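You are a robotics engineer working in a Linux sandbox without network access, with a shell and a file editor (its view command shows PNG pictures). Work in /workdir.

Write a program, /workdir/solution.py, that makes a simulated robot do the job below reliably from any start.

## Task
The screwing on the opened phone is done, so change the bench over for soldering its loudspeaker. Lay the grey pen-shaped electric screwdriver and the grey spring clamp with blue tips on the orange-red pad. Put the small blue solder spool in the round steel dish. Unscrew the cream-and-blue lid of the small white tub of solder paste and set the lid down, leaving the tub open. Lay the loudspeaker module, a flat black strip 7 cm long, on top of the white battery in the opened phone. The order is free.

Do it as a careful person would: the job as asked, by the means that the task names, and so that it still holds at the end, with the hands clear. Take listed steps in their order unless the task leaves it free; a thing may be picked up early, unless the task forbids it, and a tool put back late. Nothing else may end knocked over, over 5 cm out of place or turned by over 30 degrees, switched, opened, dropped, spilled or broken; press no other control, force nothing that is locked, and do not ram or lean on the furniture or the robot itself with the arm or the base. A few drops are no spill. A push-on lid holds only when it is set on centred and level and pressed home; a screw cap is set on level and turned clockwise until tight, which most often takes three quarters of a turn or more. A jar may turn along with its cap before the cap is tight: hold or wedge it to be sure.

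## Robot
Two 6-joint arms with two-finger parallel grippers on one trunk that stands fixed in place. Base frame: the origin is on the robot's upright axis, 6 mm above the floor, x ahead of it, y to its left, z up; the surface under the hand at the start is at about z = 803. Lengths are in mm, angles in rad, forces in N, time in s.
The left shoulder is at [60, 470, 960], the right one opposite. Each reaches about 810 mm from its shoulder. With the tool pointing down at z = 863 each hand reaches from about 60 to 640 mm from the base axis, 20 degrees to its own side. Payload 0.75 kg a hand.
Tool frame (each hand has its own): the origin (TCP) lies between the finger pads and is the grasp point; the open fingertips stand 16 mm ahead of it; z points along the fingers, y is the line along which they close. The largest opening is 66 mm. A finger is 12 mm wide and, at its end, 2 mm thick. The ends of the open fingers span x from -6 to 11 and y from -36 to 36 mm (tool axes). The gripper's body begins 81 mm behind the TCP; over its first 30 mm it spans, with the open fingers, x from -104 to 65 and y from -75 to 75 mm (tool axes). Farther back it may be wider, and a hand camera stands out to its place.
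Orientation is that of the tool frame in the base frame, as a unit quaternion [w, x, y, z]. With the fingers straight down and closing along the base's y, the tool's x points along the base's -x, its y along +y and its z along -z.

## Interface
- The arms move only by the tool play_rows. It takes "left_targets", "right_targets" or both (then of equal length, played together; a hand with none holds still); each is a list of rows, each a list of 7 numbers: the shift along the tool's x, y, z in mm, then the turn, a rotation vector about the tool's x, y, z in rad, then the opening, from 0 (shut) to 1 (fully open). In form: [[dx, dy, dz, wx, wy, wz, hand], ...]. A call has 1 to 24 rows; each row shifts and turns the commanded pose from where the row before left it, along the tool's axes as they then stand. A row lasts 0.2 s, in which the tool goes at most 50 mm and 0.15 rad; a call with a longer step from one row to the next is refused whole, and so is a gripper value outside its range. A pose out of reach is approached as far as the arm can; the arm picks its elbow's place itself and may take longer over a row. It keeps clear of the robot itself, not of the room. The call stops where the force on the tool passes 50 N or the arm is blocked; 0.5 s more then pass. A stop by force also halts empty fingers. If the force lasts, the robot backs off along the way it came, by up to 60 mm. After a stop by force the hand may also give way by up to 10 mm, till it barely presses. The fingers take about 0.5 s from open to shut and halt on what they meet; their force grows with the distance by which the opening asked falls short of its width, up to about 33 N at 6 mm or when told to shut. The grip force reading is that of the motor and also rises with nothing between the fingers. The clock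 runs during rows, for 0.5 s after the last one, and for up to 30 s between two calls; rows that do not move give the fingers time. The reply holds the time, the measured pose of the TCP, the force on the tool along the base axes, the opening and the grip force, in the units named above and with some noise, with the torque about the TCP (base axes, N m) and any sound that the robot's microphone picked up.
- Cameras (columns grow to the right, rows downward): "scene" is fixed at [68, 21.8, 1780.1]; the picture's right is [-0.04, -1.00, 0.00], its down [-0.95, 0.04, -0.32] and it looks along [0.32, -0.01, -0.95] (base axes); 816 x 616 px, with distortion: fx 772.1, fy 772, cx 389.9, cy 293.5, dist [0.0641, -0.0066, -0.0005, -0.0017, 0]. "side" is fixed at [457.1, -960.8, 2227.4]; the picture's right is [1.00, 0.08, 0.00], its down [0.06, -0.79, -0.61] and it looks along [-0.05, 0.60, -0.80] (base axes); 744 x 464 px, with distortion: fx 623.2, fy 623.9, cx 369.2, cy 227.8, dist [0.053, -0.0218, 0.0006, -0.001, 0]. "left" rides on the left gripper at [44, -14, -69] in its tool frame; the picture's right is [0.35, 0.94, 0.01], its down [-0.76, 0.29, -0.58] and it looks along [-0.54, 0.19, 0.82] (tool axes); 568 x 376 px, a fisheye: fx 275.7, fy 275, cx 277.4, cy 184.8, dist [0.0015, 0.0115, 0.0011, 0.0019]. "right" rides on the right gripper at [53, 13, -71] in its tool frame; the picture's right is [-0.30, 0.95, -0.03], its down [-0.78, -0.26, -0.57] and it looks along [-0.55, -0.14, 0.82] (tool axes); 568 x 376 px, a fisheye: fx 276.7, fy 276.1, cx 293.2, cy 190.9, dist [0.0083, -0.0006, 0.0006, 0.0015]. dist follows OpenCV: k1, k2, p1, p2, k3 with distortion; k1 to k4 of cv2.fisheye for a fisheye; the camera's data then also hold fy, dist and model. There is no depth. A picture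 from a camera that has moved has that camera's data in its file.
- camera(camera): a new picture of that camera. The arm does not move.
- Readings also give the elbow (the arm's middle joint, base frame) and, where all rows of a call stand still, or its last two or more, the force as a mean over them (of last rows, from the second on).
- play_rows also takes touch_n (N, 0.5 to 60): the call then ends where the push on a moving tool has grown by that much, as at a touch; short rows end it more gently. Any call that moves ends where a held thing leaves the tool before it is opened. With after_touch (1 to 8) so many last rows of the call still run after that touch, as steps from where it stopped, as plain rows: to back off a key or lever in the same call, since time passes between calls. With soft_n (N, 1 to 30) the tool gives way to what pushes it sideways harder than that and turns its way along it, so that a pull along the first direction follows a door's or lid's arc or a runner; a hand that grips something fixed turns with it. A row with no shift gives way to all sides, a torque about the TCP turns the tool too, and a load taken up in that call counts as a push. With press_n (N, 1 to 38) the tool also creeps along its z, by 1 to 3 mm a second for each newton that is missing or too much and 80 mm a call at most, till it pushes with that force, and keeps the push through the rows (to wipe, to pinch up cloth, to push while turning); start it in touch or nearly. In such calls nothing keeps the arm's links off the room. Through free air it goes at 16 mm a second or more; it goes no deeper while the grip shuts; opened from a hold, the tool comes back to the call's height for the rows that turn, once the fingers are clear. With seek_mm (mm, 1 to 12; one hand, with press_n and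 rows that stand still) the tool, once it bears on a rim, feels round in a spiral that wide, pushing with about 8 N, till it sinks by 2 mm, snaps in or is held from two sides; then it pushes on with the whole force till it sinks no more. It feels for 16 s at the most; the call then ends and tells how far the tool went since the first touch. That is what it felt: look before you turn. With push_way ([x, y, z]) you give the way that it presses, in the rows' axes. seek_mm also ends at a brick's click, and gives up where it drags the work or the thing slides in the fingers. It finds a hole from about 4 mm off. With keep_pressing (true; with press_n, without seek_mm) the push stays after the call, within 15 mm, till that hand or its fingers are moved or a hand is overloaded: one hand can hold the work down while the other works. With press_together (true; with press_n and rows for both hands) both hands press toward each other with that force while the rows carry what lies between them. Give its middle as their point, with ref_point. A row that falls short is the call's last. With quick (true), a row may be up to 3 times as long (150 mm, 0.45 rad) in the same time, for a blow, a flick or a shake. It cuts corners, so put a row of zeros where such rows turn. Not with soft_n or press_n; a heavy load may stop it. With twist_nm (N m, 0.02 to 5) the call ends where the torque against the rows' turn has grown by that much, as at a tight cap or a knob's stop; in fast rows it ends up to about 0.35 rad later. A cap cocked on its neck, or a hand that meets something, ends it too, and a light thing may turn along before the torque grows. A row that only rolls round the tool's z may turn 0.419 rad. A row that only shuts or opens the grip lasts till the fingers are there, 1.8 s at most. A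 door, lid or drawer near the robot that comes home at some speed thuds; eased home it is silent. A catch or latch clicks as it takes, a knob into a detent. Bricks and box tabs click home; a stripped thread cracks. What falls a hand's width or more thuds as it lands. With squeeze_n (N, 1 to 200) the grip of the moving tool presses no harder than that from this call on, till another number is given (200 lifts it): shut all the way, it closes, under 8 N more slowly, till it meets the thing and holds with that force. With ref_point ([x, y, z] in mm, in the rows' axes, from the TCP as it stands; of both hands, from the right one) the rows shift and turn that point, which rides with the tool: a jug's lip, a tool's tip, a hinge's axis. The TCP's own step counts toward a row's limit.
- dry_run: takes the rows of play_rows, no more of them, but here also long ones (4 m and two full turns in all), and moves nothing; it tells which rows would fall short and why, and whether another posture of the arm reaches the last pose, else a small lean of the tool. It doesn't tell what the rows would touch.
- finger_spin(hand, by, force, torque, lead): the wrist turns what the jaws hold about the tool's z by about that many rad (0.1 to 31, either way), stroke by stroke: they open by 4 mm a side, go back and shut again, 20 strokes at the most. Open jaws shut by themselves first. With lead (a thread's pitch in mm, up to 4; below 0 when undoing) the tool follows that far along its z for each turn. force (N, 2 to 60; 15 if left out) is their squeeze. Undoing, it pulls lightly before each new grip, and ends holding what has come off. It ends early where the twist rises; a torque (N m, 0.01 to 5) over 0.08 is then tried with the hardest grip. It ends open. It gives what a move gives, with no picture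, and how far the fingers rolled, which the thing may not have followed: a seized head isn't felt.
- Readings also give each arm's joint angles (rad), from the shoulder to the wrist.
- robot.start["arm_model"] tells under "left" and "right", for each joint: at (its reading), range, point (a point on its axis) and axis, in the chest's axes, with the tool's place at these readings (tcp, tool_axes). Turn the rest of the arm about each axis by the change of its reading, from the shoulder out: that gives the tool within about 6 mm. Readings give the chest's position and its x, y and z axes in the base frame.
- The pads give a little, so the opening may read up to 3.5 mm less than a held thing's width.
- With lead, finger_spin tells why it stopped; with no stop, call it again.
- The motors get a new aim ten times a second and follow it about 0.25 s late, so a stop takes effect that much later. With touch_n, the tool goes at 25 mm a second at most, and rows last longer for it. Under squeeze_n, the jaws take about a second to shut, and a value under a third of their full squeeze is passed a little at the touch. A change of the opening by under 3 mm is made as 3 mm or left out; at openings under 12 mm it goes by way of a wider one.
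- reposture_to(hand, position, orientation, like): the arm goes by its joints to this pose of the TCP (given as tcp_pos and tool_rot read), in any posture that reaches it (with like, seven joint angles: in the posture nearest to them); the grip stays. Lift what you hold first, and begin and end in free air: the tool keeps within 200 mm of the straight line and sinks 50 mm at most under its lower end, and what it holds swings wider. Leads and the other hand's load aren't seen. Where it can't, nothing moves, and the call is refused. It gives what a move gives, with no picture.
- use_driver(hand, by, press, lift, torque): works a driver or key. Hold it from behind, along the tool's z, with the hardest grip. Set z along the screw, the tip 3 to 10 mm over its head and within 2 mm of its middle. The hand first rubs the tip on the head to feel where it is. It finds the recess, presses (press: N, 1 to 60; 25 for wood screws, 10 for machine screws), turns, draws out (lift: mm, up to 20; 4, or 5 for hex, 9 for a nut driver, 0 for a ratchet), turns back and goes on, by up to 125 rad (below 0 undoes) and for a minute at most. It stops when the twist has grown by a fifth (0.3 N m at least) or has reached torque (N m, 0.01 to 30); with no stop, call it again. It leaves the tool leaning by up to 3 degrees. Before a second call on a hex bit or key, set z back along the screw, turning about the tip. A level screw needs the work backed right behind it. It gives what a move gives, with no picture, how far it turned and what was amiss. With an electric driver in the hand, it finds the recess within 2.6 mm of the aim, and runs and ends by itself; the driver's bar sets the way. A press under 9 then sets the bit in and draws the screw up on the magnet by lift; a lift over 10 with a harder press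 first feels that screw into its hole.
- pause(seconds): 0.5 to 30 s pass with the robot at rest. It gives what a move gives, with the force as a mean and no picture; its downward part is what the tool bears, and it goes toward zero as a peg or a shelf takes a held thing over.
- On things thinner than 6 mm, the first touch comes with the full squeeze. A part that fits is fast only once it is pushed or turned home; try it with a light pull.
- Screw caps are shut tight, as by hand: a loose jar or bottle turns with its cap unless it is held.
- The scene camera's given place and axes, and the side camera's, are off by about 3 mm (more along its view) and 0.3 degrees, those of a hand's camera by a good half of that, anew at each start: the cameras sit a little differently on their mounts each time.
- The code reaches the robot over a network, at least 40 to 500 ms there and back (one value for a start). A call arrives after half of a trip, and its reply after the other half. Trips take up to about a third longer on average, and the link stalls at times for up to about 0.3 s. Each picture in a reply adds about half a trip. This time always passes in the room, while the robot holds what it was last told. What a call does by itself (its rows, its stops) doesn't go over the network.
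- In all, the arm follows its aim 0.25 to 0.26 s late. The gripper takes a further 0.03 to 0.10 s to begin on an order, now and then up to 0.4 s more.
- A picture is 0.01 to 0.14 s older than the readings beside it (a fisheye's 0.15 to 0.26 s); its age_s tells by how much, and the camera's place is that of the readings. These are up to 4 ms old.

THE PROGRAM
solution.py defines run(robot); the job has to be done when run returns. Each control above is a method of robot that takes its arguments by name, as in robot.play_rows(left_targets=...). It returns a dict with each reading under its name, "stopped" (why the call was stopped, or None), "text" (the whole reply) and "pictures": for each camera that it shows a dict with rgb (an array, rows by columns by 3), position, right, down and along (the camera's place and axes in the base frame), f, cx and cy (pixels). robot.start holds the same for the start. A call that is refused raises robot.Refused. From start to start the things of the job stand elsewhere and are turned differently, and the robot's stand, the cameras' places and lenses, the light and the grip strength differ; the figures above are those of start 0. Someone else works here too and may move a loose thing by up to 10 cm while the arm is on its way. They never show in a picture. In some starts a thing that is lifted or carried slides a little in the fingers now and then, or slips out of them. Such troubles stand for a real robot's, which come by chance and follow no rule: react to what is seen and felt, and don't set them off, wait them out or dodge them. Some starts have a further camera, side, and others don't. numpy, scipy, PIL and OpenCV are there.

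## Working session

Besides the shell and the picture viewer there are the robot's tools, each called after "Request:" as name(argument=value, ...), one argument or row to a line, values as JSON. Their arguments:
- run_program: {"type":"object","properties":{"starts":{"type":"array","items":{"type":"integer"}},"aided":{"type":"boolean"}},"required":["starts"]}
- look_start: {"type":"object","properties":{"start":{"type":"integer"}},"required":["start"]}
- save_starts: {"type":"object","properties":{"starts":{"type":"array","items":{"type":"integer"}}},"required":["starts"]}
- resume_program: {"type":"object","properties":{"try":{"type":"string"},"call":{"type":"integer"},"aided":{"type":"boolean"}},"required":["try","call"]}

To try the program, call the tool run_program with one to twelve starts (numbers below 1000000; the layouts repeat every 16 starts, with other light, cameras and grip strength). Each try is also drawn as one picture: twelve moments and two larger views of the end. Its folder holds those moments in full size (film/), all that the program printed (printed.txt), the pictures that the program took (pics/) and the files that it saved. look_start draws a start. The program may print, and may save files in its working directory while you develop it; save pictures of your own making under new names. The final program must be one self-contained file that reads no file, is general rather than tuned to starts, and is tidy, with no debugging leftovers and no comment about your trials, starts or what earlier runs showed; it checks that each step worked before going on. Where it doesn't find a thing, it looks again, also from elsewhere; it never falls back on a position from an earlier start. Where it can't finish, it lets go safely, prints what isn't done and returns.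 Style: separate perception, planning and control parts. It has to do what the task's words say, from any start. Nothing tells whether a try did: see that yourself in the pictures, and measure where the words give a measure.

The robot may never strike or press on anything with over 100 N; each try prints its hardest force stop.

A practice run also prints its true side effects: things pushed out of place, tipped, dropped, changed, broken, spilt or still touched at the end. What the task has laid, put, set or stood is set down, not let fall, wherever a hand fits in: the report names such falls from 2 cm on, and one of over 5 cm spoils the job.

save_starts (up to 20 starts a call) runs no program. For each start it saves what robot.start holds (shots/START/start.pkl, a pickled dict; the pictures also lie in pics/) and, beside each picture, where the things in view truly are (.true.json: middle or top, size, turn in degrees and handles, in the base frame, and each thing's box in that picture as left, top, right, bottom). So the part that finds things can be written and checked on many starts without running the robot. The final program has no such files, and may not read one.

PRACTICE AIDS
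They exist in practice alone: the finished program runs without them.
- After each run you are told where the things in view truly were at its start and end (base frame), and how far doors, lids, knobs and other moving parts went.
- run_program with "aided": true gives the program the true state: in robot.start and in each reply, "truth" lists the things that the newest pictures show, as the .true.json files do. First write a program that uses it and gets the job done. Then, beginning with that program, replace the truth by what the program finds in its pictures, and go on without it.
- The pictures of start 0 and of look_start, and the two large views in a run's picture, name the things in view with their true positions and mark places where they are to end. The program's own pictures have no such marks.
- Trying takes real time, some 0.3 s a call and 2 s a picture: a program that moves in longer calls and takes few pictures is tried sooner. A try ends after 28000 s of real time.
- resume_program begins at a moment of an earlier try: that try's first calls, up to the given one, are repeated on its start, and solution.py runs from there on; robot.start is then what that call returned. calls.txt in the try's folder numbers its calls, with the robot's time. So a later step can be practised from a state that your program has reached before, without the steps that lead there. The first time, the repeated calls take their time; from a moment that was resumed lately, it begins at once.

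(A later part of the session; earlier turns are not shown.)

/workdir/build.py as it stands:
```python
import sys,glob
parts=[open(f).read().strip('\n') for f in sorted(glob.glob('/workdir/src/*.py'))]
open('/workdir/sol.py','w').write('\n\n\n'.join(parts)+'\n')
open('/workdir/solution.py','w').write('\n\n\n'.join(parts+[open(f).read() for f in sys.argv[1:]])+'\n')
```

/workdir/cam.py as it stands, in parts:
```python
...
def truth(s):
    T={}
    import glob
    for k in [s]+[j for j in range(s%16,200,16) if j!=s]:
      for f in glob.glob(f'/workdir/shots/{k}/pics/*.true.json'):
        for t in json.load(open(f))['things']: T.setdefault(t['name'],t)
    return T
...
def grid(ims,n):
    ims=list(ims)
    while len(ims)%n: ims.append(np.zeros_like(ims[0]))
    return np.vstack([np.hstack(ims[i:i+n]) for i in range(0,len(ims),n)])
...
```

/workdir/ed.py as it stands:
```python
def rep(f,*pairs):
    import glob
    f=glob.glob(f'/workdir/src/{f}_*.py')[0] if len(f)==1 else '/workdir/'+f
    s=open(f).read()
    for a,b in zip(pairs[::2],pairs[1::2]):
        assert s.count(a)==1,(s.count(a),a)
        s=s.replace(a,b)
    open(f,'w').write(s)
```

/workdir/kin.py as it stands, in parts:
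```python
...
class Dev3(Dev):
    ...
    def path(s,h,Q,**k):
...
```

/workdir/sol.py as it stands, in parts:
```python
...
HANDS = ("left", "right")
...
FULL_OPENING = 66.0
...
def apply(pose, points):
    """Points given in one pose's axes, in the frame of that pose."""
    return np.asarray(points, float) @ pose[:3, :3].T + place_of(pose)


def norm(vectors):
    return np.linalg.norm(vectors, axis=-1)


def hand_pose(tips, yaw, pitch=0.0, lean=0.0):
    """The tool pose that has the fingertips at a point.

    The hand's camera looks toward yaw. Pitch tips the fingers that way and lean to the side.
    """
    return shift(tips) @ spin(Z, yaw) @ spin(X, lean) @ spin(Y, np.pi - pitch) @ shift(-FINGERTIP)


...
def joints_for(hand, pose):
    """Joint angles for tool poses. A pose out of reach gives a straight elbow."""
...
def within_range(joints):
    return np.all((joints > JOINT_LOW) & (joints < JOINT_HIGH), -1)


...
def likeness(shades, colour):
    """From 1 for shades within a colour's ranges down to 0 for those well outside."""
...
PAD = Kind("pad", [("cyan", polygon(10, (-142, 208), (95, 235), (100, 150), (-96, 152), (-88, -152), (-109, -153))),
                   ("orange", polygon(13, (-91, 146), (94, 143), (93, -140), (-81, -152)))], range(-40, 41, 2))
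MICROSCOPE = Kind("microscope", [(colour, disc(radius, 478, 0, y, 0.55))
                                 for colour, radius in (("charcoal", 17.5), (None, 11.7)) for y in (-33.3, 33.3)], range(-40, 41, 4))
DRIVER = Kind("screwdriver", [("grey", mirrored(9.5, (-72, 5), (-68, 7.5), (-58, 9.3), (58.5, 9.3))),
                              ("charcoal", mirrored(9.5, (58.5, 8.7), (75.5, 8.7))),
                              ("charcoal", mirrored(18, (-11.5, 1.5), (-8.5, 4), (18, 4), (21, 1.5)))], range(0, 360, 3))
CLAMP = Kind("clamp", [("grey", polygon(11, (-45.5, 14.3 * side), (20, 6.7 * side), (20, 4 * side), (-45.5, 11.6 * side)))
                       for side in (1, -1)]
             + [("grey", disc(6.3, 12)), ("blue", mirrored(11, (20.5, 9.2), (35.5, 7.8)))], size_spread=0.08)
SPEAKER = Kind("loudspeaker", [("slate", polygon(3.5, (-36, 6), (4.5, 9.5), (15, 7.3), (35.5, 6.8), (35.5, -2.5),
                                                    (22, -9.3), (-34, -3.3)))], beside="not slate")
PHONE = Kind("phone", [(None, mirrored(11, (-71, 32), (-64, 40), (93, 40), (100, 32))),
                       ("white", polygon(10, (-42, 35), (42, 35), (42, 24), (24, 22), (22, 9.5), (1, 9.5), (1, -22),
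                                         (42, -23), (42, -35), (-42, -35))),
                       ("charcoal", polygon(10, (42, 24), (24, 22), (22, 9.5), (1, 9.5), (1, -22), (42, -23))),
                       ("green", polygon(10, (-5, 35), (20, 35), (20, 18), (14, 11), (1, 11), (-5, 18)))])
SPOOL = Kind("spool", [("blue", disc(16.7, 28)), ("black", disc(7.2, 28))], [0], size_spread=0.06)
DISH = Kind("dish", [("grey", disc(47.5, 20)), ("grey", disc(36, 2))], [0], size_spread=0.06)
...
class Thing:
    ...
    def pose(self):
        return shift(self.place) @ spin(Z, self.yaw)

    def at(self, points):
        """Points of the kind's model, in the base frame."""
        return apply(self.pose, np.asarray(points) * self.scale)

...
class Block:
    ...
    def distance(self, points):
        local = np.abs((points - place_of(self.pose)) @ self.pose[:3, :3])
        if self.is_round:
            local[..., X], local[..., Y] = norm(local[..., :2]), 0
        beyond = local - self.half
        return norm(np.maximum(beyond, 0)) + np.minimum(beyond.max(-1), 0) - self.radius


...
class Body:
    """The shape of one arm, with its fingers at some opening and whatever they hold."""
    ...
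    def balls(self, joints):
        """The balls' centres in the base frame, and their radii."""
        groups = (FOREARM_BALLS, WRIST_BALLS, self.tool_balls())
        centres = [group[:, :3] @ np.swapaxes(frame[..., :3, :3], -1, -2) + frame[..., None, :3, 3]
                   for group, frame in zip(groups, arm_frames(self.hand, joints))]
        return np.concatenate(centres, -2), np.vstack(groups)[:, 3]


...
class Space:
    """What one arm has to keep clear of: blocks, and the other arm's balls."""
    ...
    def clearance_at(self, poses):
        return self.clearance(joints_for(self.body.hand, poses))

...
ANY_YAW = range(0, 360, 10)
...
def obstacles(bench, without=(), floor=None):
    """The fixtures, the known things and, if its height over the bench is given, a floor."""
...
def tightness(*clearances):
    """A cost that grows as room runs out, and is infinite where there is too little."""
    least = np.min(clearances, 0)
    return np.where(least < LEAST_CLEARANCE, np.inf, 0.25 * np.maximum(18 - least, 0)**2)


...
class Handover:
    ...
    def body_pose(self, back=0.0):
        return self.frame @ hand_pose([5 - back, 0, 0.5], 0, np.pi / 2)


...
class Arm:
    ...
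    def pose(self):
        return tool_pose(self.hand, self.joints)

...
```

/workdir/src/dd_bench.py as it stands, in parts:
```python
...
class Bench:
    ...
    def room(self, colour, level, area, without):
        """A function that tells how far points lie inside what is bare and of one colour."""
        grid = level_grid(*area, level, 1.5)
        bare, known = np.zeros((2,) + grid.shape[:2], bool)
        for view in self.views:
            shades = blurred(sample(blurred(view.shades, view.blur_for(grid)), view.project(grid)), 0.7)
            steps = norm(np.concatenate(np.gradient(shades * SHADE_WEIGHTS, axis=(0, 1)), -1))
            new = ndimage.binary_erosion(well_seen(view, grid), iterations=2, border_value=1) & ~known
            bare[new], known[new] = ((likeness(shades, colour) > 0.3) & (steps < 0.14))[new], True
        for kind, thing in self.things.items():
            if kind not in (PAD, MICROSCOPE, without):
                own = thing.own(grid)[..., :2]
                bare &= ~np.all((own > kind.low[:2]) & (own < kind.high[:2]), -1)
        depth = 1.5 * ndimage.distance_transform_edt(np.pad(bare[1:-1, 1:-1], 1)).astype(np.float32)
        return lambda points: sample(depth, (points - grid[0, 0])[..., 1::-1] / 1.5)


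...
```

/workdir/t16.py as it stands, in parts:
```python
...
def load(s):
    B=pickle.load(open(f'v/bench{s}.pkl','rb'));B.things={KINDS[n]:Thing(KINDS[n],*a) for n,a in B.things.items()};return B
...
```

```bash
cd /workdir && cat src/f_plans.py; cat t16.py t17.py dev_rec.py dev_survey.py
```

```text
# =============================================================================
# Planning: where to look from, how to grip, where to put things down
# =============================================================================

LEAST_CLEARANCE = 5.0
LOOSE_FIT = 6.0  # by so much less room is asked of things on the bench than of the fixtures
CLUTTER_HEIGHT = 36.0  # an empty hand travels above this
# Fingertip places in the pad's frame, with yaw and pitch in degrees, from which each hand surveys the bench.
SURVEY = {"left": ((-240, 250, 150, -25, 0), (-200, 300, 100, -85, 0), (-215, 215, 75, 60, 0),
                   (-215, 170, 60, -60, 25), (-205, 200, 60, -135, 0)),
          "right": ((-235, -110, 150, 20, 0), (-200, -170, 90, -55, 0), (-70, -100, 100, 140, 0),
                    (-215, 40, 70, 100, 30), (-130, -90, 80, 40, 10))}


@dataclass
class Grip:
    """How a kind of thing is held, in its model's measures."""
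    spots: tuple  # along its x, the best first
    height: float  # of the fingertips over its foot
    width: float
    spare: float  # by so much wider the fingers come down
    lift: float  # it is carried with its foot so high over the bench
    force: float = 200.0
    yaws: range = (0, 180)
    pitches: tuple = (0, 12, -12, 22, -22, 32)


ANY_YAW = range(0, 360, 10)
GRIPS = {DRIVER: Grip((22, 28, 14), 3.5, 18.6, 7, 30),
         CLAMP: Grip((3,), 2.0, 18, 14, 30, 22),
         SPEAKER: Grip((4, -4, -12, -20), -1.5, 17, 13, 22, 20, (-5, 175)),
         SPOOL: Grip((0,), 16, 33.4, 12, 32, 20, ANY_YAW),
         TUB: Grip((0,), 15.5, 38.4, 10, 20, 200, ANY_YAW, (0,)),
         LID: Grip((0,), 1.5, 38.4, 10, 28, 20, ANY_YAW, (0,))}


@dataclass
class Transfer:
    """The poses by which one hand takes a thing and sets it down."""
    hand: str
    thing: Thing
    hover: np.ndarray
    grasp: np.ndarray
    lifted: np.ndarray
    over: np.ndarray
    release: np.ndarray
    cost: float


def obstacles(bench, without=(), floor=None):
    """The fixtures, the known things and, if its height over the bench is given, a floor."""
    microscope = bench.things[MICROSCOPE]
    blocks = [TRUNK] + [Block.between(microscope.pose, bench.scale * (LENS_AHEAD + low), bench.scale * (LENS_AHEAD + high),
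                                      bench.scale * radius) for low, high, radius in MICROSCOPE_PARTS]
    blocks += [Block.between(thing.pose, thing.scale * kind.low - 50 * UP, thing.scale * kind.high, -LOOSE_FIT,
                             np.isclose(kind.radius, kind.high[X]))
               for kind, thing in bench.things.items() if kind not in (PAD, MICROSCOPE, *without)]
    if floor is not None:
        blocks.append(Block.between(np.eye(4), (0, -1000, 0), (1000, 1000, bench.height + floor)))
    return blocks


def tightness(*clearances):
    """A cost that grows as room runs out, and is infinite where there is too little."""
    least = np.min(clearances, 0)
    return np.where(least < LEAST_CLEARANCE, np.inf, 0.25 * np.maximum(18 - least, 0)**2)


def load_balls(thing, grasp):
    """A held thing as balls in tool axes."""
    kind = thing.kind
    points = np.vstack([kind.edges[::8] * [1, 1, 0] + height * UP for height in (2, kind.high[Z] - 2)])
    return np.c_[apply(np.linalg.inv(grasp), thing.at(points)), np.full(len(points), 2.0)]


def nearest_free(space, pose, reach=60.0, spread=(1, 1, 1), room=MARGIN + 3):
    """The pose nearest to this one, turned alike, at which the arm has room; or None."""
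    shifts = np.random.default_rng(0).normal(0, spread, (400, 3)) * np.linspace(0, reach / 1.5, 400)[:, None]
    poses = shift(shifts[np.argsort(norm(shifts))]) @ pose
    free = space.clearance_at(poses) >= room
    return poses[free.argmax()] if free.any() else None


def survey_poses(bench, hand):
    pad = bench.things[PAD]
    return [pad.pose @ hand_pose([x * pad.scale, y * pad.scale, z], *np.radians(angles)) for x, y, z, *angles in SURVEY[hand]]


def viewing_poses(bench, place, height=110.0):
    """Poses from which a hand's camera has a place in the middle of its picture."""
    return [shift([*place[:2], bench.height]) @ spin(Z, yaw) @ hand_pose([-0.45 * height, 0, height], 0)
            for yaw in np.radians([0, 70, -70, 140, -140])]


def rest_pose(hand, height):
    return hand_pose([300, 470 * SIDE[hand], height], 0)


def grasp_poses(thing):
    """The ways to grip a thing, and a cost for each."""
    grip, poses, costs = GRIPS[thing.kind], [], []
    for spot, yaw, pitch in itertools.product(grip.spots, np.radians(grip.yaws), np.radians(grip.pitches)):
        height = thing.scale * grip.height + 0.8 * FINGER_HALF_WIDTH * abs(np.sin(pitch))
        poses.append(thing.pose @ hand_pose([thing.scale * spot, 0, height], yaw, pitch))
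        costs.append(0.8 * abs(spot - grip.spots[0]) + 70 * pitch**2)
    return np.array(poses), np.array(costs)


def backed_off(poses, rise):
    """Poses drawn back along their fingers until they are higher by so much."""
    return poses @ shift(np.multiply.outer(rise / poses[..., Z, Z], UP))


def posture_cost(hand, poses):
    """A cost that keeps the elbow bent and the wrist near the middle of its roll."""
    joints = joints_for(hand, poses)
    return 0.8 * joints[..., 5]**2 + 25 * np.maximum(0.9 - joints[..., 2], 0)


def plan_transfer(bench, bodies, thing, goals, goal_costs, near=None):
    """The cheapest way to bring a thing to one of some poses. A grasp that is turned like near is preferred."""
    grip, plans = GRIPS[thing.kind], []
    blocks = obstacles(bench, [thing.kind])
    grasps, grasp_costs = grasp_poses(thing)
    if near is not None:
        grasp_costs += 15 * np.minimum(norm(step_between(near, grasps)[:, 3:]), 1)
    carrying = bench.height + thing.scale * grip.lift
    lifts = backed_off(grasps, max(carrying - thing.place[Z], 10))
    for body in bodies:
        space = Space(replace(body, opening=thing.scale * grip.width + grip.spare, load=None), blocks)
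        looking = Space(replace(space.body, opening=FULL_OPENING), blocks)
        costs = grasp_costs + posture_cost(body.hand, grasps) + tightness(space.clearance_at(grasps), space.clearance_at(lifts))
        for index in np.argsort(costs)[:40]:
            if costs[index] >= min([np.inf] + [plan.cost for plan in plans]):
                break
            releases = goals @ np.linalg.inv(thing.pose) @ grasps[index]
            totals = goal_costs + posture_cost(body.hand, releases)
            chosen = [each for each in np.argsort(totals + 1e6 * ~within_range(joints_for(body.hand, releases)))[:400]]
            releases, totals = releases[chosen], totals[chosen]
            overs = shift(np.maximum(carrying - goals[chosen, Z, 3], 10)[:, None] * UP) @ releases
            totals += tightness(*(space.clearance_at(poses) for poses in (releases, overs, backed_off(releases, 30))))
            hover = nearest_free(looking, backed_off(grasps[index], hover_rise(bench, grasps[index])), 70, (1, 1, 0))
            best = totals.argmin()
            if hover is not None and np.isfinite(totals[best]):
                plans.append(Transfer(body.hand, thing, hover, grasps[index], lifts[index], overs[best], releases[best],
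                                      costs[index] + totals[best]))
    if not plans:
        raise Trouble(f"no hand has room to move the {thing.kind.name}")
    return min(plans, key=lambda plan: plan.cost)


def hover_rise(bench, pose):
    return bench.height + CLUTTER_HEIGHT + MARGIN - tips_of(pose)[Z]


def turned_about(places, yaws):
    """Poses at each of some places with each of some headings."""
    return (shift(places)[:, None] @ spin(Z, yaws)).reshape(-1, 4, 4)


def bare_goals(thing, room, area, level, wanted, yaws):
    """Poses in which a thing lies on bare ground, with a cost for having less room round it than wanted."""
    places = level_grid(*area, level, 6.0).reshape(-1, 3)
    goals = turned_about(places[room(places) > 8], np.radians(yaws))
    outline = np.vstack([thing.kind.edges[::5], OVERHANGS.get(thing.kind, np.zeros((0, 3)))]) * thing.scale
    gaps = np.min([room(place_of(goals @ shift(point)).reshape(-1, len(yaws), 3)).ravel() for point in outline], 0)
    if not np.any(gaps > 0):
        raise Trouble(f"there is no bare place for the {thing.kind.name}")
    return goals[gaps > 0], 30 * np.maximum(1 - gaps[gaps > 0] / wanted, 0)**2


OVERHANGS = {DRIVER: np.array([(-80.0, 0, 0), (-88, 0, 0), (-96, 0, 0)])}  # its bit


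def pad_goals(bench, thing):
    pad = bench.things[PAD]
    area, level = around(pad.place, 170), bench.ground(thing.kind, pad.place)
    goals, costs = bare_goals(thing, bench.room("orange", level, area, thing.kind), area, level, 16, ANY_YAW)
    return goals, costs + 0.06 * norm(place_of(goals) - pad.place)


def dish_goals(bench, thing):
    goals = turned_about(bench.things[DISH].at([[0, 0, 2]]), np.radians(ANY_YAW))
    return goals, 2 * (1 - np.cos(yaw_of(goals) - thing.yaw))


def battery_goals(bench, thing):
    phone, slants = bench.things[PHONE], np.radians(np.arange(-40, 41, 5))
    return turned_about(phone.at([[0, 0, 10]]), phone.yaw + np.r_[slants, slants + np.pi]), 40 * np.tile(slants**2, 2)


def lid_goals(bench, thing, tub_place):
    area = around(tub_place, 170)
    goals, costs = bare_goals(thing, bench.room("wood", bench.height, area, thing.kind), area, bench.height, 22, ANY_YAW[::3])
    offsets = place_of(goals) - tub_place
    return goals, costs + 0.1 * norm(offsets) + 200 * (norm(offsets) < 55) + 20 * (offsets[:, Y] < 0)


def is_on_pad(bench, thing):
    return all(bench.things[PAD].covers(point, 1) for point in thing.at(thing.kind.edges[::5]))


def is_in_dish(bench, thing):
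    return norm(bench.things[DISH].own(thing.place)[:2]) < 20


def is_on_battery(bench, thing):
    return bool(np.all(np.abs(bench.things[PHONE].own(thing.at(thing.kind.edges))[:, :2]) < (44, 37)))


@dataclass
class Handover:
    """How the tub is held aslant in the air: its body by the right hand, its lid by the left."""
    frame: np.ndarray  # at the tub's foot, z along its axis, x the way the right fingers point
    scale: float
    first_yaw: float  # of the left hand in that frame, where a stroke begins
    stroke: float

    def lid_pose(self, turn=0.0, rise=0.0):
        return (self.frame @ spin(Z, self.first_yaw + turn)
                @ hand_pose([0, 0, self.scale * GRIPS[TUB].height + rise], 0))

    def body_pose(self, back=0.0):
        return self.frame @ hand_pose([5 - back, 0, 0.5], 0, np.pi / 2)


def plan_handover(bench, bodies, tub):
    """A pose of the tub at which both arms have room, and the left hand most room to turn."""
    blocks = obstacles(bench, [TUB], floor=2)
    left, right = (Space(replace(bodies[hand], opening=52, load=None), blocks) for hand in HANDS)
    pad, yaws = bench.things[PAD], np.radians(np.arange(-270, 180, 15))
    options = np.array(list(itertools.product((-205, -190, -175), range(130, 300, 15), np.radians(range(50, 140, 10)),
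                                              np.radians((26, 32, 38)))))
    places = pad.at(options[:, :3] * [1, 1, 0]) + 33 * UP
    frames = shift(places) @ spin(Z, pad.yaw + options[:, 2]) @ spin(Y, options[:, 3])
    trial = Handover(frames, tub.scale, 0, 0)
    costs = (tightness(*(right.clearance_at(trial.body_pose(back)) for back in (-6, 20, 45)))
             + posture_cost("right", trial.body_pose()) + 0.06 * norm(places - tub.place) + 12 * options[:, 3]
             + 40 * np.maximum(0.6 - joints_for("right", trial.body_pose())[:, 4], 0))
    plans = []
    for index in np.argsort(costs)[:min(90, np.isfinite(costs).sum())]:
        trial = Handover(frames[index], tub.scale, 0, 0)
        left.other = right.body.balls(joints_for("right", trial.body_pose(20)))
        left.other = tuple(each[norm(left.other[0] - places[index]) > 65] for each in
                           right.body.balls(joints_for("right", trial.body_pose())))
        gaps = np.minimum(*(left.clearance_at(trial.lid_pose(yaws, rise)) for rise in (0, 18)))
        for first, steps in itertools.product(range(len(yaws) - 3), range(3, 11)):
            if first + steps < len(yaws):
                cost = costs[index] + tightness(*gaps[first:first + steps + 1]) + 90 / steps
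                plans.append((float(cost), Handover(frames[index], tub.scale, yaws[first], yaws[first + steps] - yaws[first])))
    cost, plan = min(plans, key=lambda each: each[0], default=(np.inf, None))
    if not np.isfinite(cost):
        raise Trouble("the hands have no room to open the tub")
    return plan
from t11 import *
cv2.setNumThreads(1)
def bench_of(s):
    V=views(s);H=[v for v in V if v.camera in HANDS]
    B=Bench(Calibration(),[v for v in V if v.camera=='scene'][1],H[:2])
    for v in H[2:]: B.add(v)
    v=[v for v in V if v.camera=='scene'][1];v.valid[:]=1;B.find_fixtures([v]);o=''
    for k,n in((PHONE,'phone battery'),(DISH,'parts dish'),(SPOOL,'solder spool'),(TUB,'solder paste tub'),(DRIVER,'electric screwdriver'),(CLAMP,'spring clamp'),(SPEAKER,'loudspeaker module')):
        t0=time.time();t=B.locate(k,B.views[-1:]+B.views[:-1],least=.4);T=cam.truth(s)[n]
        o+=f" {k.name[:5]} {t.score:.2f} {norm((t.place-T.get('centre',T.get('top')))[:2]):.0f} {time.time()-t0:.0f}s" if t else f' {k.name} NONE'
    p=B.things[MICROSCOPE].at([20,-9,0])-cam.truth(s)['red test probe']['centre']
    print(s,o,p[:2])
    B.things={k.name:(t.place,t.yaw,t.scale) for k,t in B.things.items()};pickle.dump(B,open(f'v/bench{s}.pkl','wb'))
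KINDS={k.name:k for k in list(globals().values()) if isinstance(k,Kind)}
def load(s):
    B=pickle.load(open(f'v/bench{s}.pkl','rb'));B.things={KINDS[n]:Thing(KINDS[n],*a) for n,a in B.things.items()};return B
S=(1,2,3,4,5,7,8,9,10,12,14,15)
if __name__=='__main__':
    from multiprocessing import Pool
    with Pool(2) as P: P.map(bench_of,S)
from t16 import *
def job(s):
    B=load(s);bodies={h:Body(h,apply(B.calibration.mounts[h],[0,0,-9])) for h in HANDS};o=f'{s}:';pad=B.things[PAD]
    v=B.calibration.views[0];G=pad.at(level_grid((-260,-260),(110,420),12,1.7));im=sample(v.rgb,v.project(G))
    def mark(P,c=(0,255,0)):
        for x,y,_ in (pad.own(P)+260)/1.7: cv2.circle(im,(int(y),int(x)),0,c,-1)
    def do(k,g):
        nonlocal o
        t0=time.time();t=B.things[k]
        try: p=plan_transfer(B,bodies.values(),t,*g(B,t))
        except Trouble as e: o+=f' [{e}]';return
        sp=Space(replace(bodies[p.hand],opening=30),obstacles(B,[k]));L=np.linalg.inv(t.pose)@p.grasp
        o+=f" {k.name[:3]} {p.hand[0]} c{p.cost:.0f} x{tips_of(L)[0]:.0f} p{np.degrees(np.arcsin(-L[2,0])):.0f} y{np.degrees(yaw_of(p.grasp))%360-180:.0f} g{sp.clearance_at(np.array([p.grasp,p.lifted,p.release])).min():.0f}|"
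        E=p.release@np.linalg.inv(p.grasp)@t.pose;B.things[k]=n=replace(t,place=place_of(E),yaw=yaw_of(E));mark(n.at(k.edges))
    do(SPOOL,dish_goals);do(DRIVER,pad_goals);do(CLAMP,pad_goals)
    tub=B.things[TUB]
    try:
        h=plan_handover(B,bodies,tub);o+=f' HO {pad.own(place_of(h.frame))[:2].round()} psi{np.degrees(yaw_of(h.frame)):.0f} t{np.degrees(np.arccos(h.frame[2,2])):.0f} {np.degrees([h.first_yaw,h.stroke])}';mark(apply(h.frame,disc(17,0)),(255,255,0))
    except Trouble as e: o+=f' [{e}]'
    do(TUB,lambda B,t:lid_goals(B,t,tub.place));B.things[LID]=replace(B.things[TUB],kind=LID);B.things[TUB]=tub
    do(SPEAKER,battery_goals);print(o)
    return im[::-1,::-1]
if __name__=='__main__':
    from multiprocessing import Pool
    with Pool(2) as P: cam.save('h.jpg',cam.grid(P.map(job,S),4))
import pickle, time, traceback
np.set_printoptions(suppress=True, linewidth=200, precision=1)
class Rec:
    def __init__(s, robot):
        s.robot=robot; s.start=robot.start; s.Refused=robot.Refused; s.log=[('start',{},robot.start)]
    def __getattr__(s, name):
        def f(**k):
            r=getattr(s.robot,name)(**k); s.log.append((name,k,r)); return r
        return f
    def dump(s): pickle.dump(s.log,open('log.pkl','wb'))
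def things_of(r):
    T=r['truth']; T=T['things'] if isinstance(T,dict) else T
    return {t['name']:t for t in T}
class NoCal:
    def true_joints(s,h,q): return q
    def read_joints(s,h,q): return q
SURVEY={'left':[(-240,250,150,-25,0),(-200,300,100,-85,0),(-215,215,75,60,0),(-215,170,60,-60,25),(-230,300,70,0,15)],
        'right':[(-235,-110,150,20,0),(-200,-170,90,-55,0),(-70,-100,100,140,0),(-170,-110,80,85,0),(-215,40,60,65,30)]}
def run(robot):
    robot=Rec(robot)
    try:
        link=Link(robot);arms={h:Arm(link,h,NoCal()) for h in HANDS}
        T=things_of(robot.start);z=T['solder paste tub']['foot_top_z'][0];s=T['heat pad']['size'][0]/297
        B=shift([*T['heat pad']['centre'][:2],z])@spin(Z,np.radians(T['heat pad']['yaw']+90))
        M=B@shift([-93*s,111*s,0])
        blocks=[TRUNK,Block.between(B,(-260,-900,-50),(600,500,35))]+[Block.between(M,np.array(a)*s,np.array(b)*s,r*s) for a,b,r in MICROSCOPE_PARTS]
        for h,a in arms.items(): a.move([hand_pose([300,480*SIDE[h],1010],0)],stride=35,within=30)
        link.picture('scene')
        for h,a in arms.items():
            sp=Space(Body(h,np.array([53,-13*SIDE[h],-79.])),blocks)
            for i,(x,y,zz,yaw,pitch) in enumerate(SURVEY[h]):
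                g=B@hand_pose([x*s,y*s,zz],np.radians(yaw),np.radians(pitch))
                G=shift(np.random.default_rng(0).normal(0,1,(300,3))*np.linspace(0,40,300)[:,None])@g
                c=sp.clearance_at(G);k=np.argmin(norm(place_of(G)-place_of(g))+1000*(c<22))
                if k: print(h,i,c[0].round(),place_of(G[k])-place_of(g))
                a.move(find_route(sp,a.pose,G[k]),within=10)
                link.readings=robot.pause(seconds=0.6);link.picture(h)
            if h=='left': a.move([hand_pose([300,400,z+70],-.5)],stride=35,within=30)
        link.picture('scene')
        if 'side' in robot.start['pictures']: link.picture('side')
    finally: robot.dump()
```

```bash
cd /workdir && export OMP_NUM_THREADS=1 OPENBLAS_NUM_THREADS=1 && cat > /tmp/e1.py <<'EOF'
import sys; sys.path.insert(0,'/workdir')
from ed import rep
rep('src/dd_bench.py','''        bare, known = np.zeros((2,) + grid.shape[:2], bool)
        for view in self.views:
''','''        bare, known = np.ones(grid.shape[:2], bool), np.zeros((2,) + grid.shape[:2], bool)
        for view in self.views:
            judged = known[int(view.camera in HANDS)]  # each cell by its newest fixed view and its newest moving one
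''','''border_value=1) & ~known
            bare[new], known[new] = ((likeness(shades, colour) > 0.3) & (steps < 0.14))[new], True
''','''border_value=1) & ~judged
            bare &= ~new | (likeness(shades, colour) > 0.3) & (steps < 0.14)
            judged |= new
        bare &= known.any(0)
''')
rep('f','''    pitches: tuple = (0, 12, -12, 22, -22, 32)
''','''    pitches: tuple = (0, 12, -12, 22, -22, 32)
    support: Kind = None  # on which it is set down
''','22, 20, (-5, 175)),','22, 20, (-5, 175), support=PHONE),','32, 20, ANY_YAW),','32, 20, ANY_YAW, support=DISH),',
'''        looking = Space(replace(space.body, opening=FULL_OPENING), blocks)
''','''        looking = Space(replace(space.body, opening=FULL_OPENING), blocks)
        setting = Space(space.body, obstacles(bench, [thing.kind, grip.support]))
''','chosen = [each for each in np.argsort(totals + 1e6 * ~within_range(joints_for(body.hand, releases)))[:400]]',
'chosen = np.argsort(totals + 1e6 * ~within_range(joints_for(body.hand, releases)))[:400]',
'tightness(*(space.clearance_at(poses) for','tightness(*(setting.clearance_at(poses) for',
'''        left.other = right.body.balls(joints_for("right", trial.body_pose(20)))
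        left.other = tuple(each[norm(left.other[0] - places[index]) > 65] for each in
                           right.body.balls(joints_for("right", trial.body_pose())))
''','''        centres, radii = right.body.balls(joints_for("right", trial.body_pose()))
        apart = norm(centres - places[index]) > 65
        left.other = centres[apart], radii[apart]
''')
EOF
python3 /tmp/e1.py && python3 build.py && time python3 t17.py
```

```text
1: spo l c1 x0 p0 y-94 g4| scr r c9 x28 p12 y95 g19| cla r c13 x3 p12 y177 g20| HO [-205.  160.] psi97 t38 [-150.  150.] tub l c18 x-0 p0 y-5 g20| lou l c57 x4 p-22 y171 g4|
2: spo l c5 x0 p12 y-108 g4| scr r c23 x26 p0 y100 g18| cla r c3 x3 p0 y-2 g24| HO [-205.  145.] psi93 t32 [-120.  150.] tub l c16 x-0 p0 y-91 g27| [no hand has room to move the loudspeaker]
5: spo l c0 x0 p0 y-50 g4| scr r c18 x23 p22 y103 g16| cla r c32 x3 p12 y0 g16| HO [-205.  205.] psi95 t32 [-150.  150.] tub l c6 x-0 p0 y-41 g20| lou l c62 x-4 p-12 y179 g4|
7: spo l c2 x-0 p0 y-87 g4| scr r c26 x25 p12 y103 g19| cla r c18 x3 p12 y-179 g17| HO [-205.  160.] psi106 t32 [-150.  150.] tub l c15 x0 p0 y-87 g21| [no hand has room to move the loudspeaker]
10: spo l c0 x0 p0 y-45 g4| scr r c9 x22 p12 y100 g16| cla r c25 x3 p22 y178 g20| HO [-205.  160.] psi102 t38 [-150.  150.] tub l c37 x0 p0 y-89 g17| lou l c56 x-4 p-12 y176 g4|
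12: spo l c0 x0 p0 y-60 g3| scr r c7 x23 p12 y92 g15| cla r c16 x3 p0 y-5 g31| HO [-205.  190.] psi95 t32 [-150.  150.] tub l c8 x-0 p0 y-48 g19| lou r c62 x-12 p-12 y169 g4|
real	0m33.746s
user	1m4.769s
sys	0m0.288s
```

View /workdir/v/h.jpg

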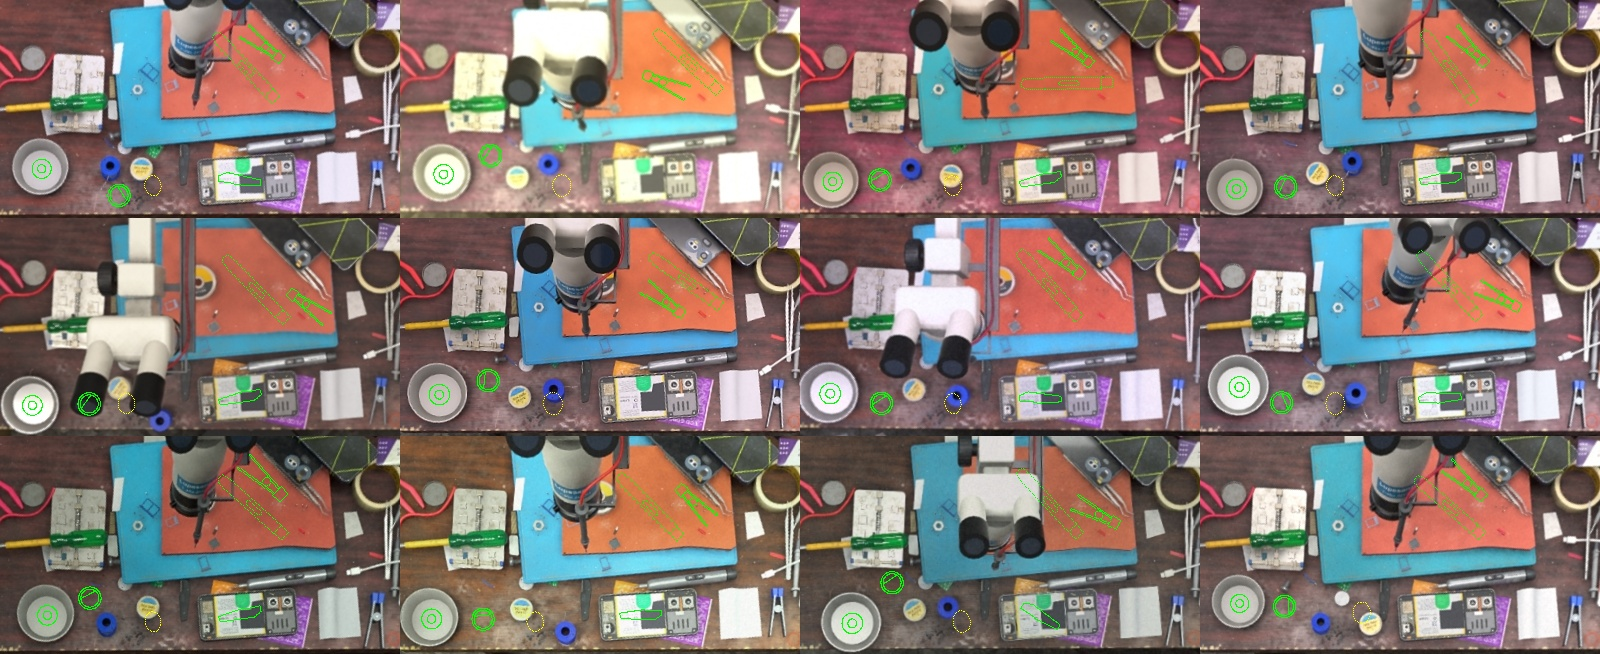

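View /workdir/start0/pics/000_scene.png

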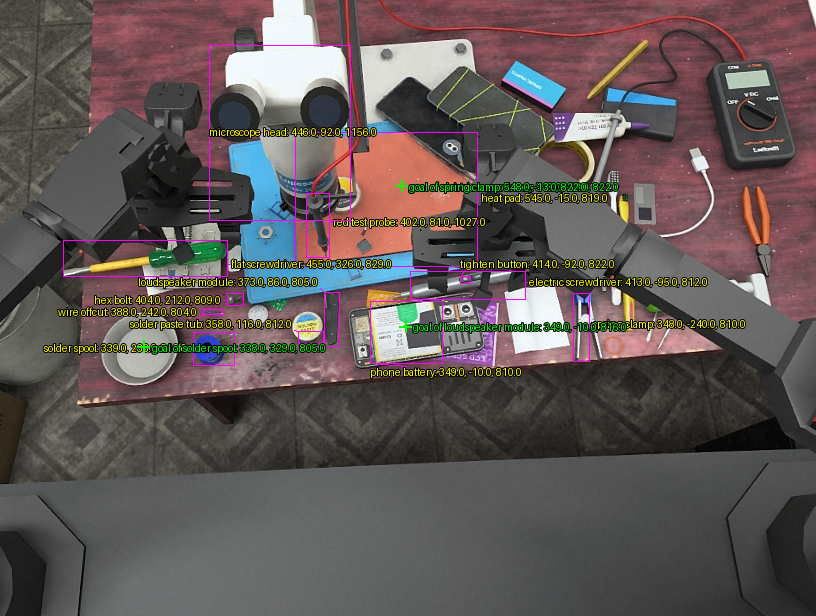

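```bash
cd /workdir && export OMP_NUM_THREADS=1 OPENBLAS_NUM_THREADS=1 && sed -i 's/print(o)/print(o,flush=True)/' t17.py && cat > t18.py <<'EOF'
from t16 import *
names=['trunk','body','lens','needle','handle','holder','head','tubes','eye','boom']
for s in S:
    B=load(s);t=B.things[SPEAKER]
    for k in (SPOOL,DRIVER,CLAMP): del B.things[k]
    bl=obstacles(B,[SPEAKER]);nm=names+[k.name for k in B.things if k not in(PAD,MICROSCOPE,SPEAKER)]
    R=[]
    for h in HANDS:
        body=Body(h,apply(B.calibration.mounts[h],[0,0,-9]),30)
        O=np.array(list(itertools.product((4,-4,-12,-20),(-5,175),(0,12,-12,22,-22,32,-32,40,-40),(0,10,-10))))
        P=np.array([t.pose@hand_pose([x,0,0],*np.radians([y,p,l])) for x,y,p,l in O])
        J=joints_for(h,P);c,r=body.balls(J);g=np.array([(b.distance(c)-r).min(-1) for b in bl]);ok=within_range(J)
        m=np.where(ok,g[:10].min(0),-99)
        for i in np.argsort(-m)[:2]: R.append(f'{h[0]}{O[i]} {m[i]:.0f} {nm[g[:10,i].argmin()]} / {g[10:,i].min():.0f} {nm[10+g[10:,i].argmin()]}')
        m=np.where(ok&(O[:,3]==0)&(abs(O[:,2])<23)&(O[:,0]>-13),g[:10].min(0),-99);i=m.argmax();R.append(f'* {h[0]}{O[i]} {m[i]:.0f} {nm[g[:10,i].argmin()]}')
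    print(s,' | '.join(R))
EOF
python3 t18.py
```

```text
1 l[ -4 175 -12  10] 28 trunk / 8 phone | l[-12 175 -12  10] 27 trunk / 9 phone | * l[-12 175 -12   0] 18 needle | r[-12 175 -12 -10] 27 trunk / 3 phone | r[-20 175 -12 -10] 27 trunk / 3 phone | * r[ 4 -5  0  0] -99 handle
2 l[-4 -5 40 10] 16 handle / 1 phone | l[ -4  -5  40 -10] 14 trunk / 5 phone | * l[  4 175 -12   0] 10 trunk | r[-12  -5  40   0] 18 trunk / 3 phone | r[-12  -5  40 -10] 17 trunk / 5 phone | * r[  4 175 -12   0] 10 trunk
3 l[-20 175 -12  10] 45 needle / 10 tub | l[ -4 175 -22  10] 45 needle / 8 tub | * l[-12 175 -22   0] 35 needle | r[-20 175 -22 -10] 44 trunk / 3 phone | r[-12 175 -22 -10] 44 trunk / 3 phone | * r[-12 175 -22   0] 37 needle
4 l[-20 175 -12  10] 34 needle / 10 phone | l[ -4 175 -22  10] 34 needle / 9 phone | * l[-12 175 -22   0] 27 needle | r[-20 175 -12 -10] 46 needle / 3 phone | r[-12 175 -12 -10] 40 needle / 3 phone | * r[ -4 175 -22   0] 34 needle
5 l[-20 175 -22  10] 48 needle / 10 phone | l[  4 175 -32  10] 45 needle / 7 phone | * l[-12 175 -22   0] 35 needle | r[-20 175 -22 -10] 46 needle / 3 phone | r[  4 175 -32 -10] 42 needle / 2 phone | * r[ 4 -5  0  0] -99 needle
7 l[  4 175 -12  10] 16 needle / 5 phone | l[  4  -5  40 -10] 12 handle / 5 phone | * l[  4 175 -12   0] 8 needle | r[-20  -5  32  10] 10 handle / 2 phone | r[-12  -5  32  10] 3 handle / 1 phone | * r[ 4 -5  0  0] -99 handle
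8 l[-20 175 -12  10] 36 needle / 8 phone | l[-12 175 -12  10] 35 needle / 8 phone | * l[-12 175 -22   0] 25 trunk | r[-20 175 -12 -10] 38 needle / 2 phone | r[-12 175 -12 -10] 36 needle / 2 phone | * r[-12 175 -22   0] 25 trunk
9 l[-20  -5  40  10] 31 trunk / 1 phone | l[-20 175 -12  10] 31 trunk / 7 phone | * l[-12 175 -22   0] 23 trunk | r[-20 175 -12 -10] 31 needle / 1 phone | r[ -4 175 -22 -10] 29 needle / 0 phone | * r[ 4 -5  0  0] -99 handle
10 l[-20 175 -12  10] 39 needle / 10 phone | l[ -4 175 -22  10] 38 trunk / 9 phone | * l[-12 175 -22   0] 31 needle | r[-20 175 -12 -10] 43 needle / 3 phone | r[-12 175 -12 -10] 41 needle / 3 phone | * r[-12 175 -22   0] 31 needle
12 l[-20 175 -22  10] 45 trunk / 10 phone | l[-12 175 -22  10] 41 needle / 9 phone | * l[-12 175 -22   0] 32 needle | r[-12 175 -22 -10] 45 trunk / 2 phone | r[-20 175 -12 -10] 44 needle / 2 phone | * r[-12 175 -22   0] 38 needle
14 l[  4 175 -12  10] 18 handle / 6 phone | l[  4 175 -12   0] 17 needle / 5 phone | * l[  4 175 -12   0] 17 needle | r[ 4 -5  0  0] -99 handle / -3 phone | r[ 4 -5  0 10] -99 handle / -2 phone | * r[ 4 -5  0  0] -99 handle
15 l[-20 175   0  10] 9 handle / 1 tub | l[  4  -5  12 -10] 8 needle / 7 phone | * l[ -4 175 -12   0] 4 trunk | r[-20 175   0 -10] 13 handle / 2 tub | r[-20  -5   0  10] 8 handle / 2 tub | * r[ -4 175 -12   0] 4 trunk
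```

```bash
cd /workdir && export OMP_NUM_THREADS=1 OPENBLAS_NUM_THREADS=1 && cat > t18.py <<'EOF'
from t16 import *
names=['trunk','body','lens','needle','handle','holder','head','tubes','eye','boom']
for s in range(20):
    T=cam.truth(s);print(s,round(T['heat pad']['size'][0]/297,3),T['solder paste tub']['foot_top_z'][0],T['loudspeaker module'].get('centre'),T['loudspeaker module']['size'],round(T['loudspeaker module']['yaw']),T['red test probe']['centre'],T['red test probe']['foot_top_z'])
for s in (2,7,14,15):
    B=load(s);t=B.things[SPEAKER]
    print(s,t.place,np.degrees(t.yaw),B.things[MICROSCOPE].at([20,-9,0]))
    bl=obstacles(B,[SPEAKER])[:10]
    for h in HANDS:
        body=Body(h,apply(B.calibration.mounts[h],[0,0,-9]),30)
        O=np.array(list(itertools.product((18,11,4,-4,-12,-20,-27),(-25,-15,-5,5,15,155,165,175,185,195),range(-32,50,4),(0,5,-5))))
        P=np.array([t.pose@hand_pose([x,0,0],*np.radians([y,p,l])) for x,y,p,l in O])
        J=joints_for(h,P);c,r=body.balls(J);g=np.array([(b.distance(c)-r).min(-1) for b in bl]);ok=within_range(J)
        dy=abs((O[:,1]+5+90)%180-90)
        for nm,sel in (('plain',(dy==0)&(O[:,3]==0)),('lean',dy==0),('yaw10',dy<11),('yaw20',dy<21)):
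            R=[]
            for fw in (O[:,1]<90,O[:,1]>90):
                m=np.where(ok&sel&fw,g.min(0),-99);i=m.argmax();R.append(f'{O[i]} {m[i]:.0f} {names[g[:,i].argmin()]}')
            print('  ',h,nm,' | '.join(R))
EOF
python3 t18.py
```

```text
0 1.0 803.0 [373.0, 86.0, 805.0] [72.0, 20.0, 4.0] 2 [402.0, 81.0, 1027.0] [948.0, 1106.0]
1 0.966 774.0 [315.0, 100.0, 776.0] [70.0, 19.0, 4.0] -3 [343.0, 93.0, 990.0] [914.0, 1066.0]
2 0.916 740.0 [332.0, 34.0, 742.0] [66.0, 18.0, 4.0] 3 [360.0, 31.0, 946.0] [874.0, 1018.0]
3 1.003 814.0 [339.0, 73.0, 816.0] [73.0, 20.0, 4.0] -2 [368.0, 66.0, 1039.0] [961.0, 1118.0]
4 0.993 798.0 [361.0, -4.0, 799.0] [72.0, 20.0, 4.0] -6 [390.0, -12.0, 1020.0] [942.0, 1098.0]
5 1.007 812.0 [396.0, 84.0, 814.0] [73.0, 20.0, 4.0] 5 [426.0, 81.0, 1038.0] [959.0, 1117.0]
6 0.872 698.0 [373.0, -14.0, 699.0] [63.0, 18.0, 3.0] -7 [398.0, -22.0, 893.0] [825.0, 962.0]
7 0.882 709.0 [342.0, 107.0, 710.0] [64.0, 18.0, 3.0] 6 [368.0, 104.0, 907.0] [837.0, 976.0]
8 0.976 794.0 [309.0, 92.0, 796.0] [71.0, 20.0, 4.0] -2 [337.0, 86.0, 1013.0] [936.0, 1090.0]
9 0.892 728.0 [382.0, 72.0, 730.0] [65.0, 18.0, 3.0] 6 [409.0, 69.0, 928.0] [858.0, 998.0]
10 0.993 804.0 [356.0, 82.0, 806.0] [72.0, 20.0, 4.0] 2 [385.0, 77.0, 1027.0] [949.0, 1105.0]
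11 0.889 718.0 [399.0, 40.0, 720.0] [64.0, 18.0, 3.0] 1 [426.0, 35.0, 917.0] [847.0, 987.0]
12 1.01 815.0 [364.0, 48.0, 817.0] [73.0, 20.0, 4.0] -5 [393.0, 40.0, 1041.0] [962.0, 1121.0]
13 0.987 797.0 [357.0, 128.0, 799.0] [71.0, 20.0, 4.0] 5 [386.0, 125.0, 1019.0] [941.0, 1096.0]
14 0.909 735.0 [341.0, 112.0, 736.0] [66.0, 18.0, 3.0] -3 [367.0, 105.0, 939.0] [867.0, 1010.0]
15 0.916 749.0 [302.0, 73.0, 750.0] [66.0, 18.0, 4.0] 2 [329.0, 68.0, 954.0] [882.0, 1026.0]
16 1.0 803.0 [373.0, 86.0, 805.0] [72.0, 20.0, 4.0] 2 [402.0, 81.0, 1027.0] [948.0, 1106.0]
17 0.966 774.0 [315.0, 100.0, 776.0] [70.0, 19.0, 4.0] -3 [343.0, 93.0, 990.0] [914.0, 1066.0]
18 0.916 740.0 [332.0, 34.0, 742.0] [66.0, 18.0, 4.0] 3 [360.0, 31.0, 946.0] [874.0, 1018.0]
19 1.003 814.0 [339.0, 73.0, 816.0] [73.0, 20.0, 4.0] -2 [368.0, 66.0, 1039.0] [961.0, 1118.0]
2 [334.2  32.9 741.5] 1.9679252631594986 [359.9  29.8 742.3]
   left plain [-12  -5  40   0] 14 trunk | [ 11 175 -12   0] 16 handle
   left lean [-12  -5  40   0] 14 trunk | [ 11 175 -12   0] 16 handle
   left yaw10 [-12   5  40   5] 16 trunk | [ 18 165 -16   5] 16 handle
   left yaw20 [-12  15  40   5] 19 handle | [-20 155  -4   0] 18 needle
   right plain [-12  -5  40   0] 18 trunk | [-20 175  -4   0] 15 trunk
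   right lean [-12  -5  40  -5] 18 trunk | [ 11 175 -12  -5] 15 trunk
   right yaw10 [-12 -15  40   0] 20 trunk | [-27 165   0  -5] 18 handle
   right yaw20 [-12 -25  40   5] 20 trunk | [-27 155   0  -5] 20 handle
7 [345.6 103.6 709.2] 5.551889041246484 [373.3 100.9 709.2]
   left plain [-27  -5  32   0] 11 trunk | [-27 175   0   0] 12 trunk
   left lean [-27  -5  32   5] 13 trunk | [ -4 175  -8   5] 16 handle
   left yaw10 [-27   5  32   5] 13 handle | [ -4 175  -8   5] 16 handle
   left yaw20 [-20  15  36   5] 15 handle | [ 18 195 -24   5] 17 needle
   right plain [ 18 -25 -32   0] -99 needle | [ 18 -25 -32   0] -99 needle
   right lean [ 18 -25 -32   0] -99 needle | [ 18 -25 -32   0] -99 needle
   right yaw10 [-20   5  36   5] 15 trunk | [  4 185 -32  -5] 3 trunk
   right yaw20 [-27  15  32  -5] 17 handle | [ 11 195 -32  -5] 12 trunk
14 [345.2 112.  735.3] 356.2164069132779 [371.2 105.9 735.5]
   left plain [-20  -5  36   0] 19 trunk | [-20 175  -4   0] 18 trunk
   left lean [-20  -5  36   0] 19 trunk | [ 18 175 -20   5] 20 trunk
   left yaw10 [-20  -5  36   0] 19 trunk | [ 18 165 -20   5] 21 needle
   left yaw20 [-27  15  36   5] 20 trunk | [ 18 165 -20   5] 21 needle
   right plain [ 18 -25 -32   0] -99 needle | [ 18 -25 -32   0] -99 needle
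   right lean [ 18 -25 -32   0] -99 needle | [ 18 -25 -32   0] -99 needle
   right yaw10 [ 18 -25 -32   0] -99 needle | [ 18 -25 -32   0] -99 needle
   right yaw20 [-12  15  40   5] 19 handle | [ 18 195 -32  -5] 6 trunk
15 [298.8  73.2 750.9] 1.5478729182761208 [327.3  68.1 751. ]
   left plain [18 -5 44  0] 1 trunk | [-27 175  -4   0] 20 needle
   left lean [18 -5 16 -5] 4 needle | [-27 175  -4   0] 20 needle
   left yaw10 [-12   5   4  -5] 8 needle | [-27 185  -4   0] 21 trunk
   left yaw20 [-27  15   0  -5] 12 needle | [-27 195  -4   0] 21 trunk
   right plain [18 -5 48  0] 0 trunk | [-27 175  -4   0] 16 needle
   right lean [18 -5 48  0] 0 trunk | [-27 175   0  -5] 20 handle
   right yaw10 [18  5 16 -5] 6 needle | [-27 165   0  -5] 22 handle
   right yaw20 [-4 15  8 -5] 11 needle | [-27 155   0  -5] 23 handle
```

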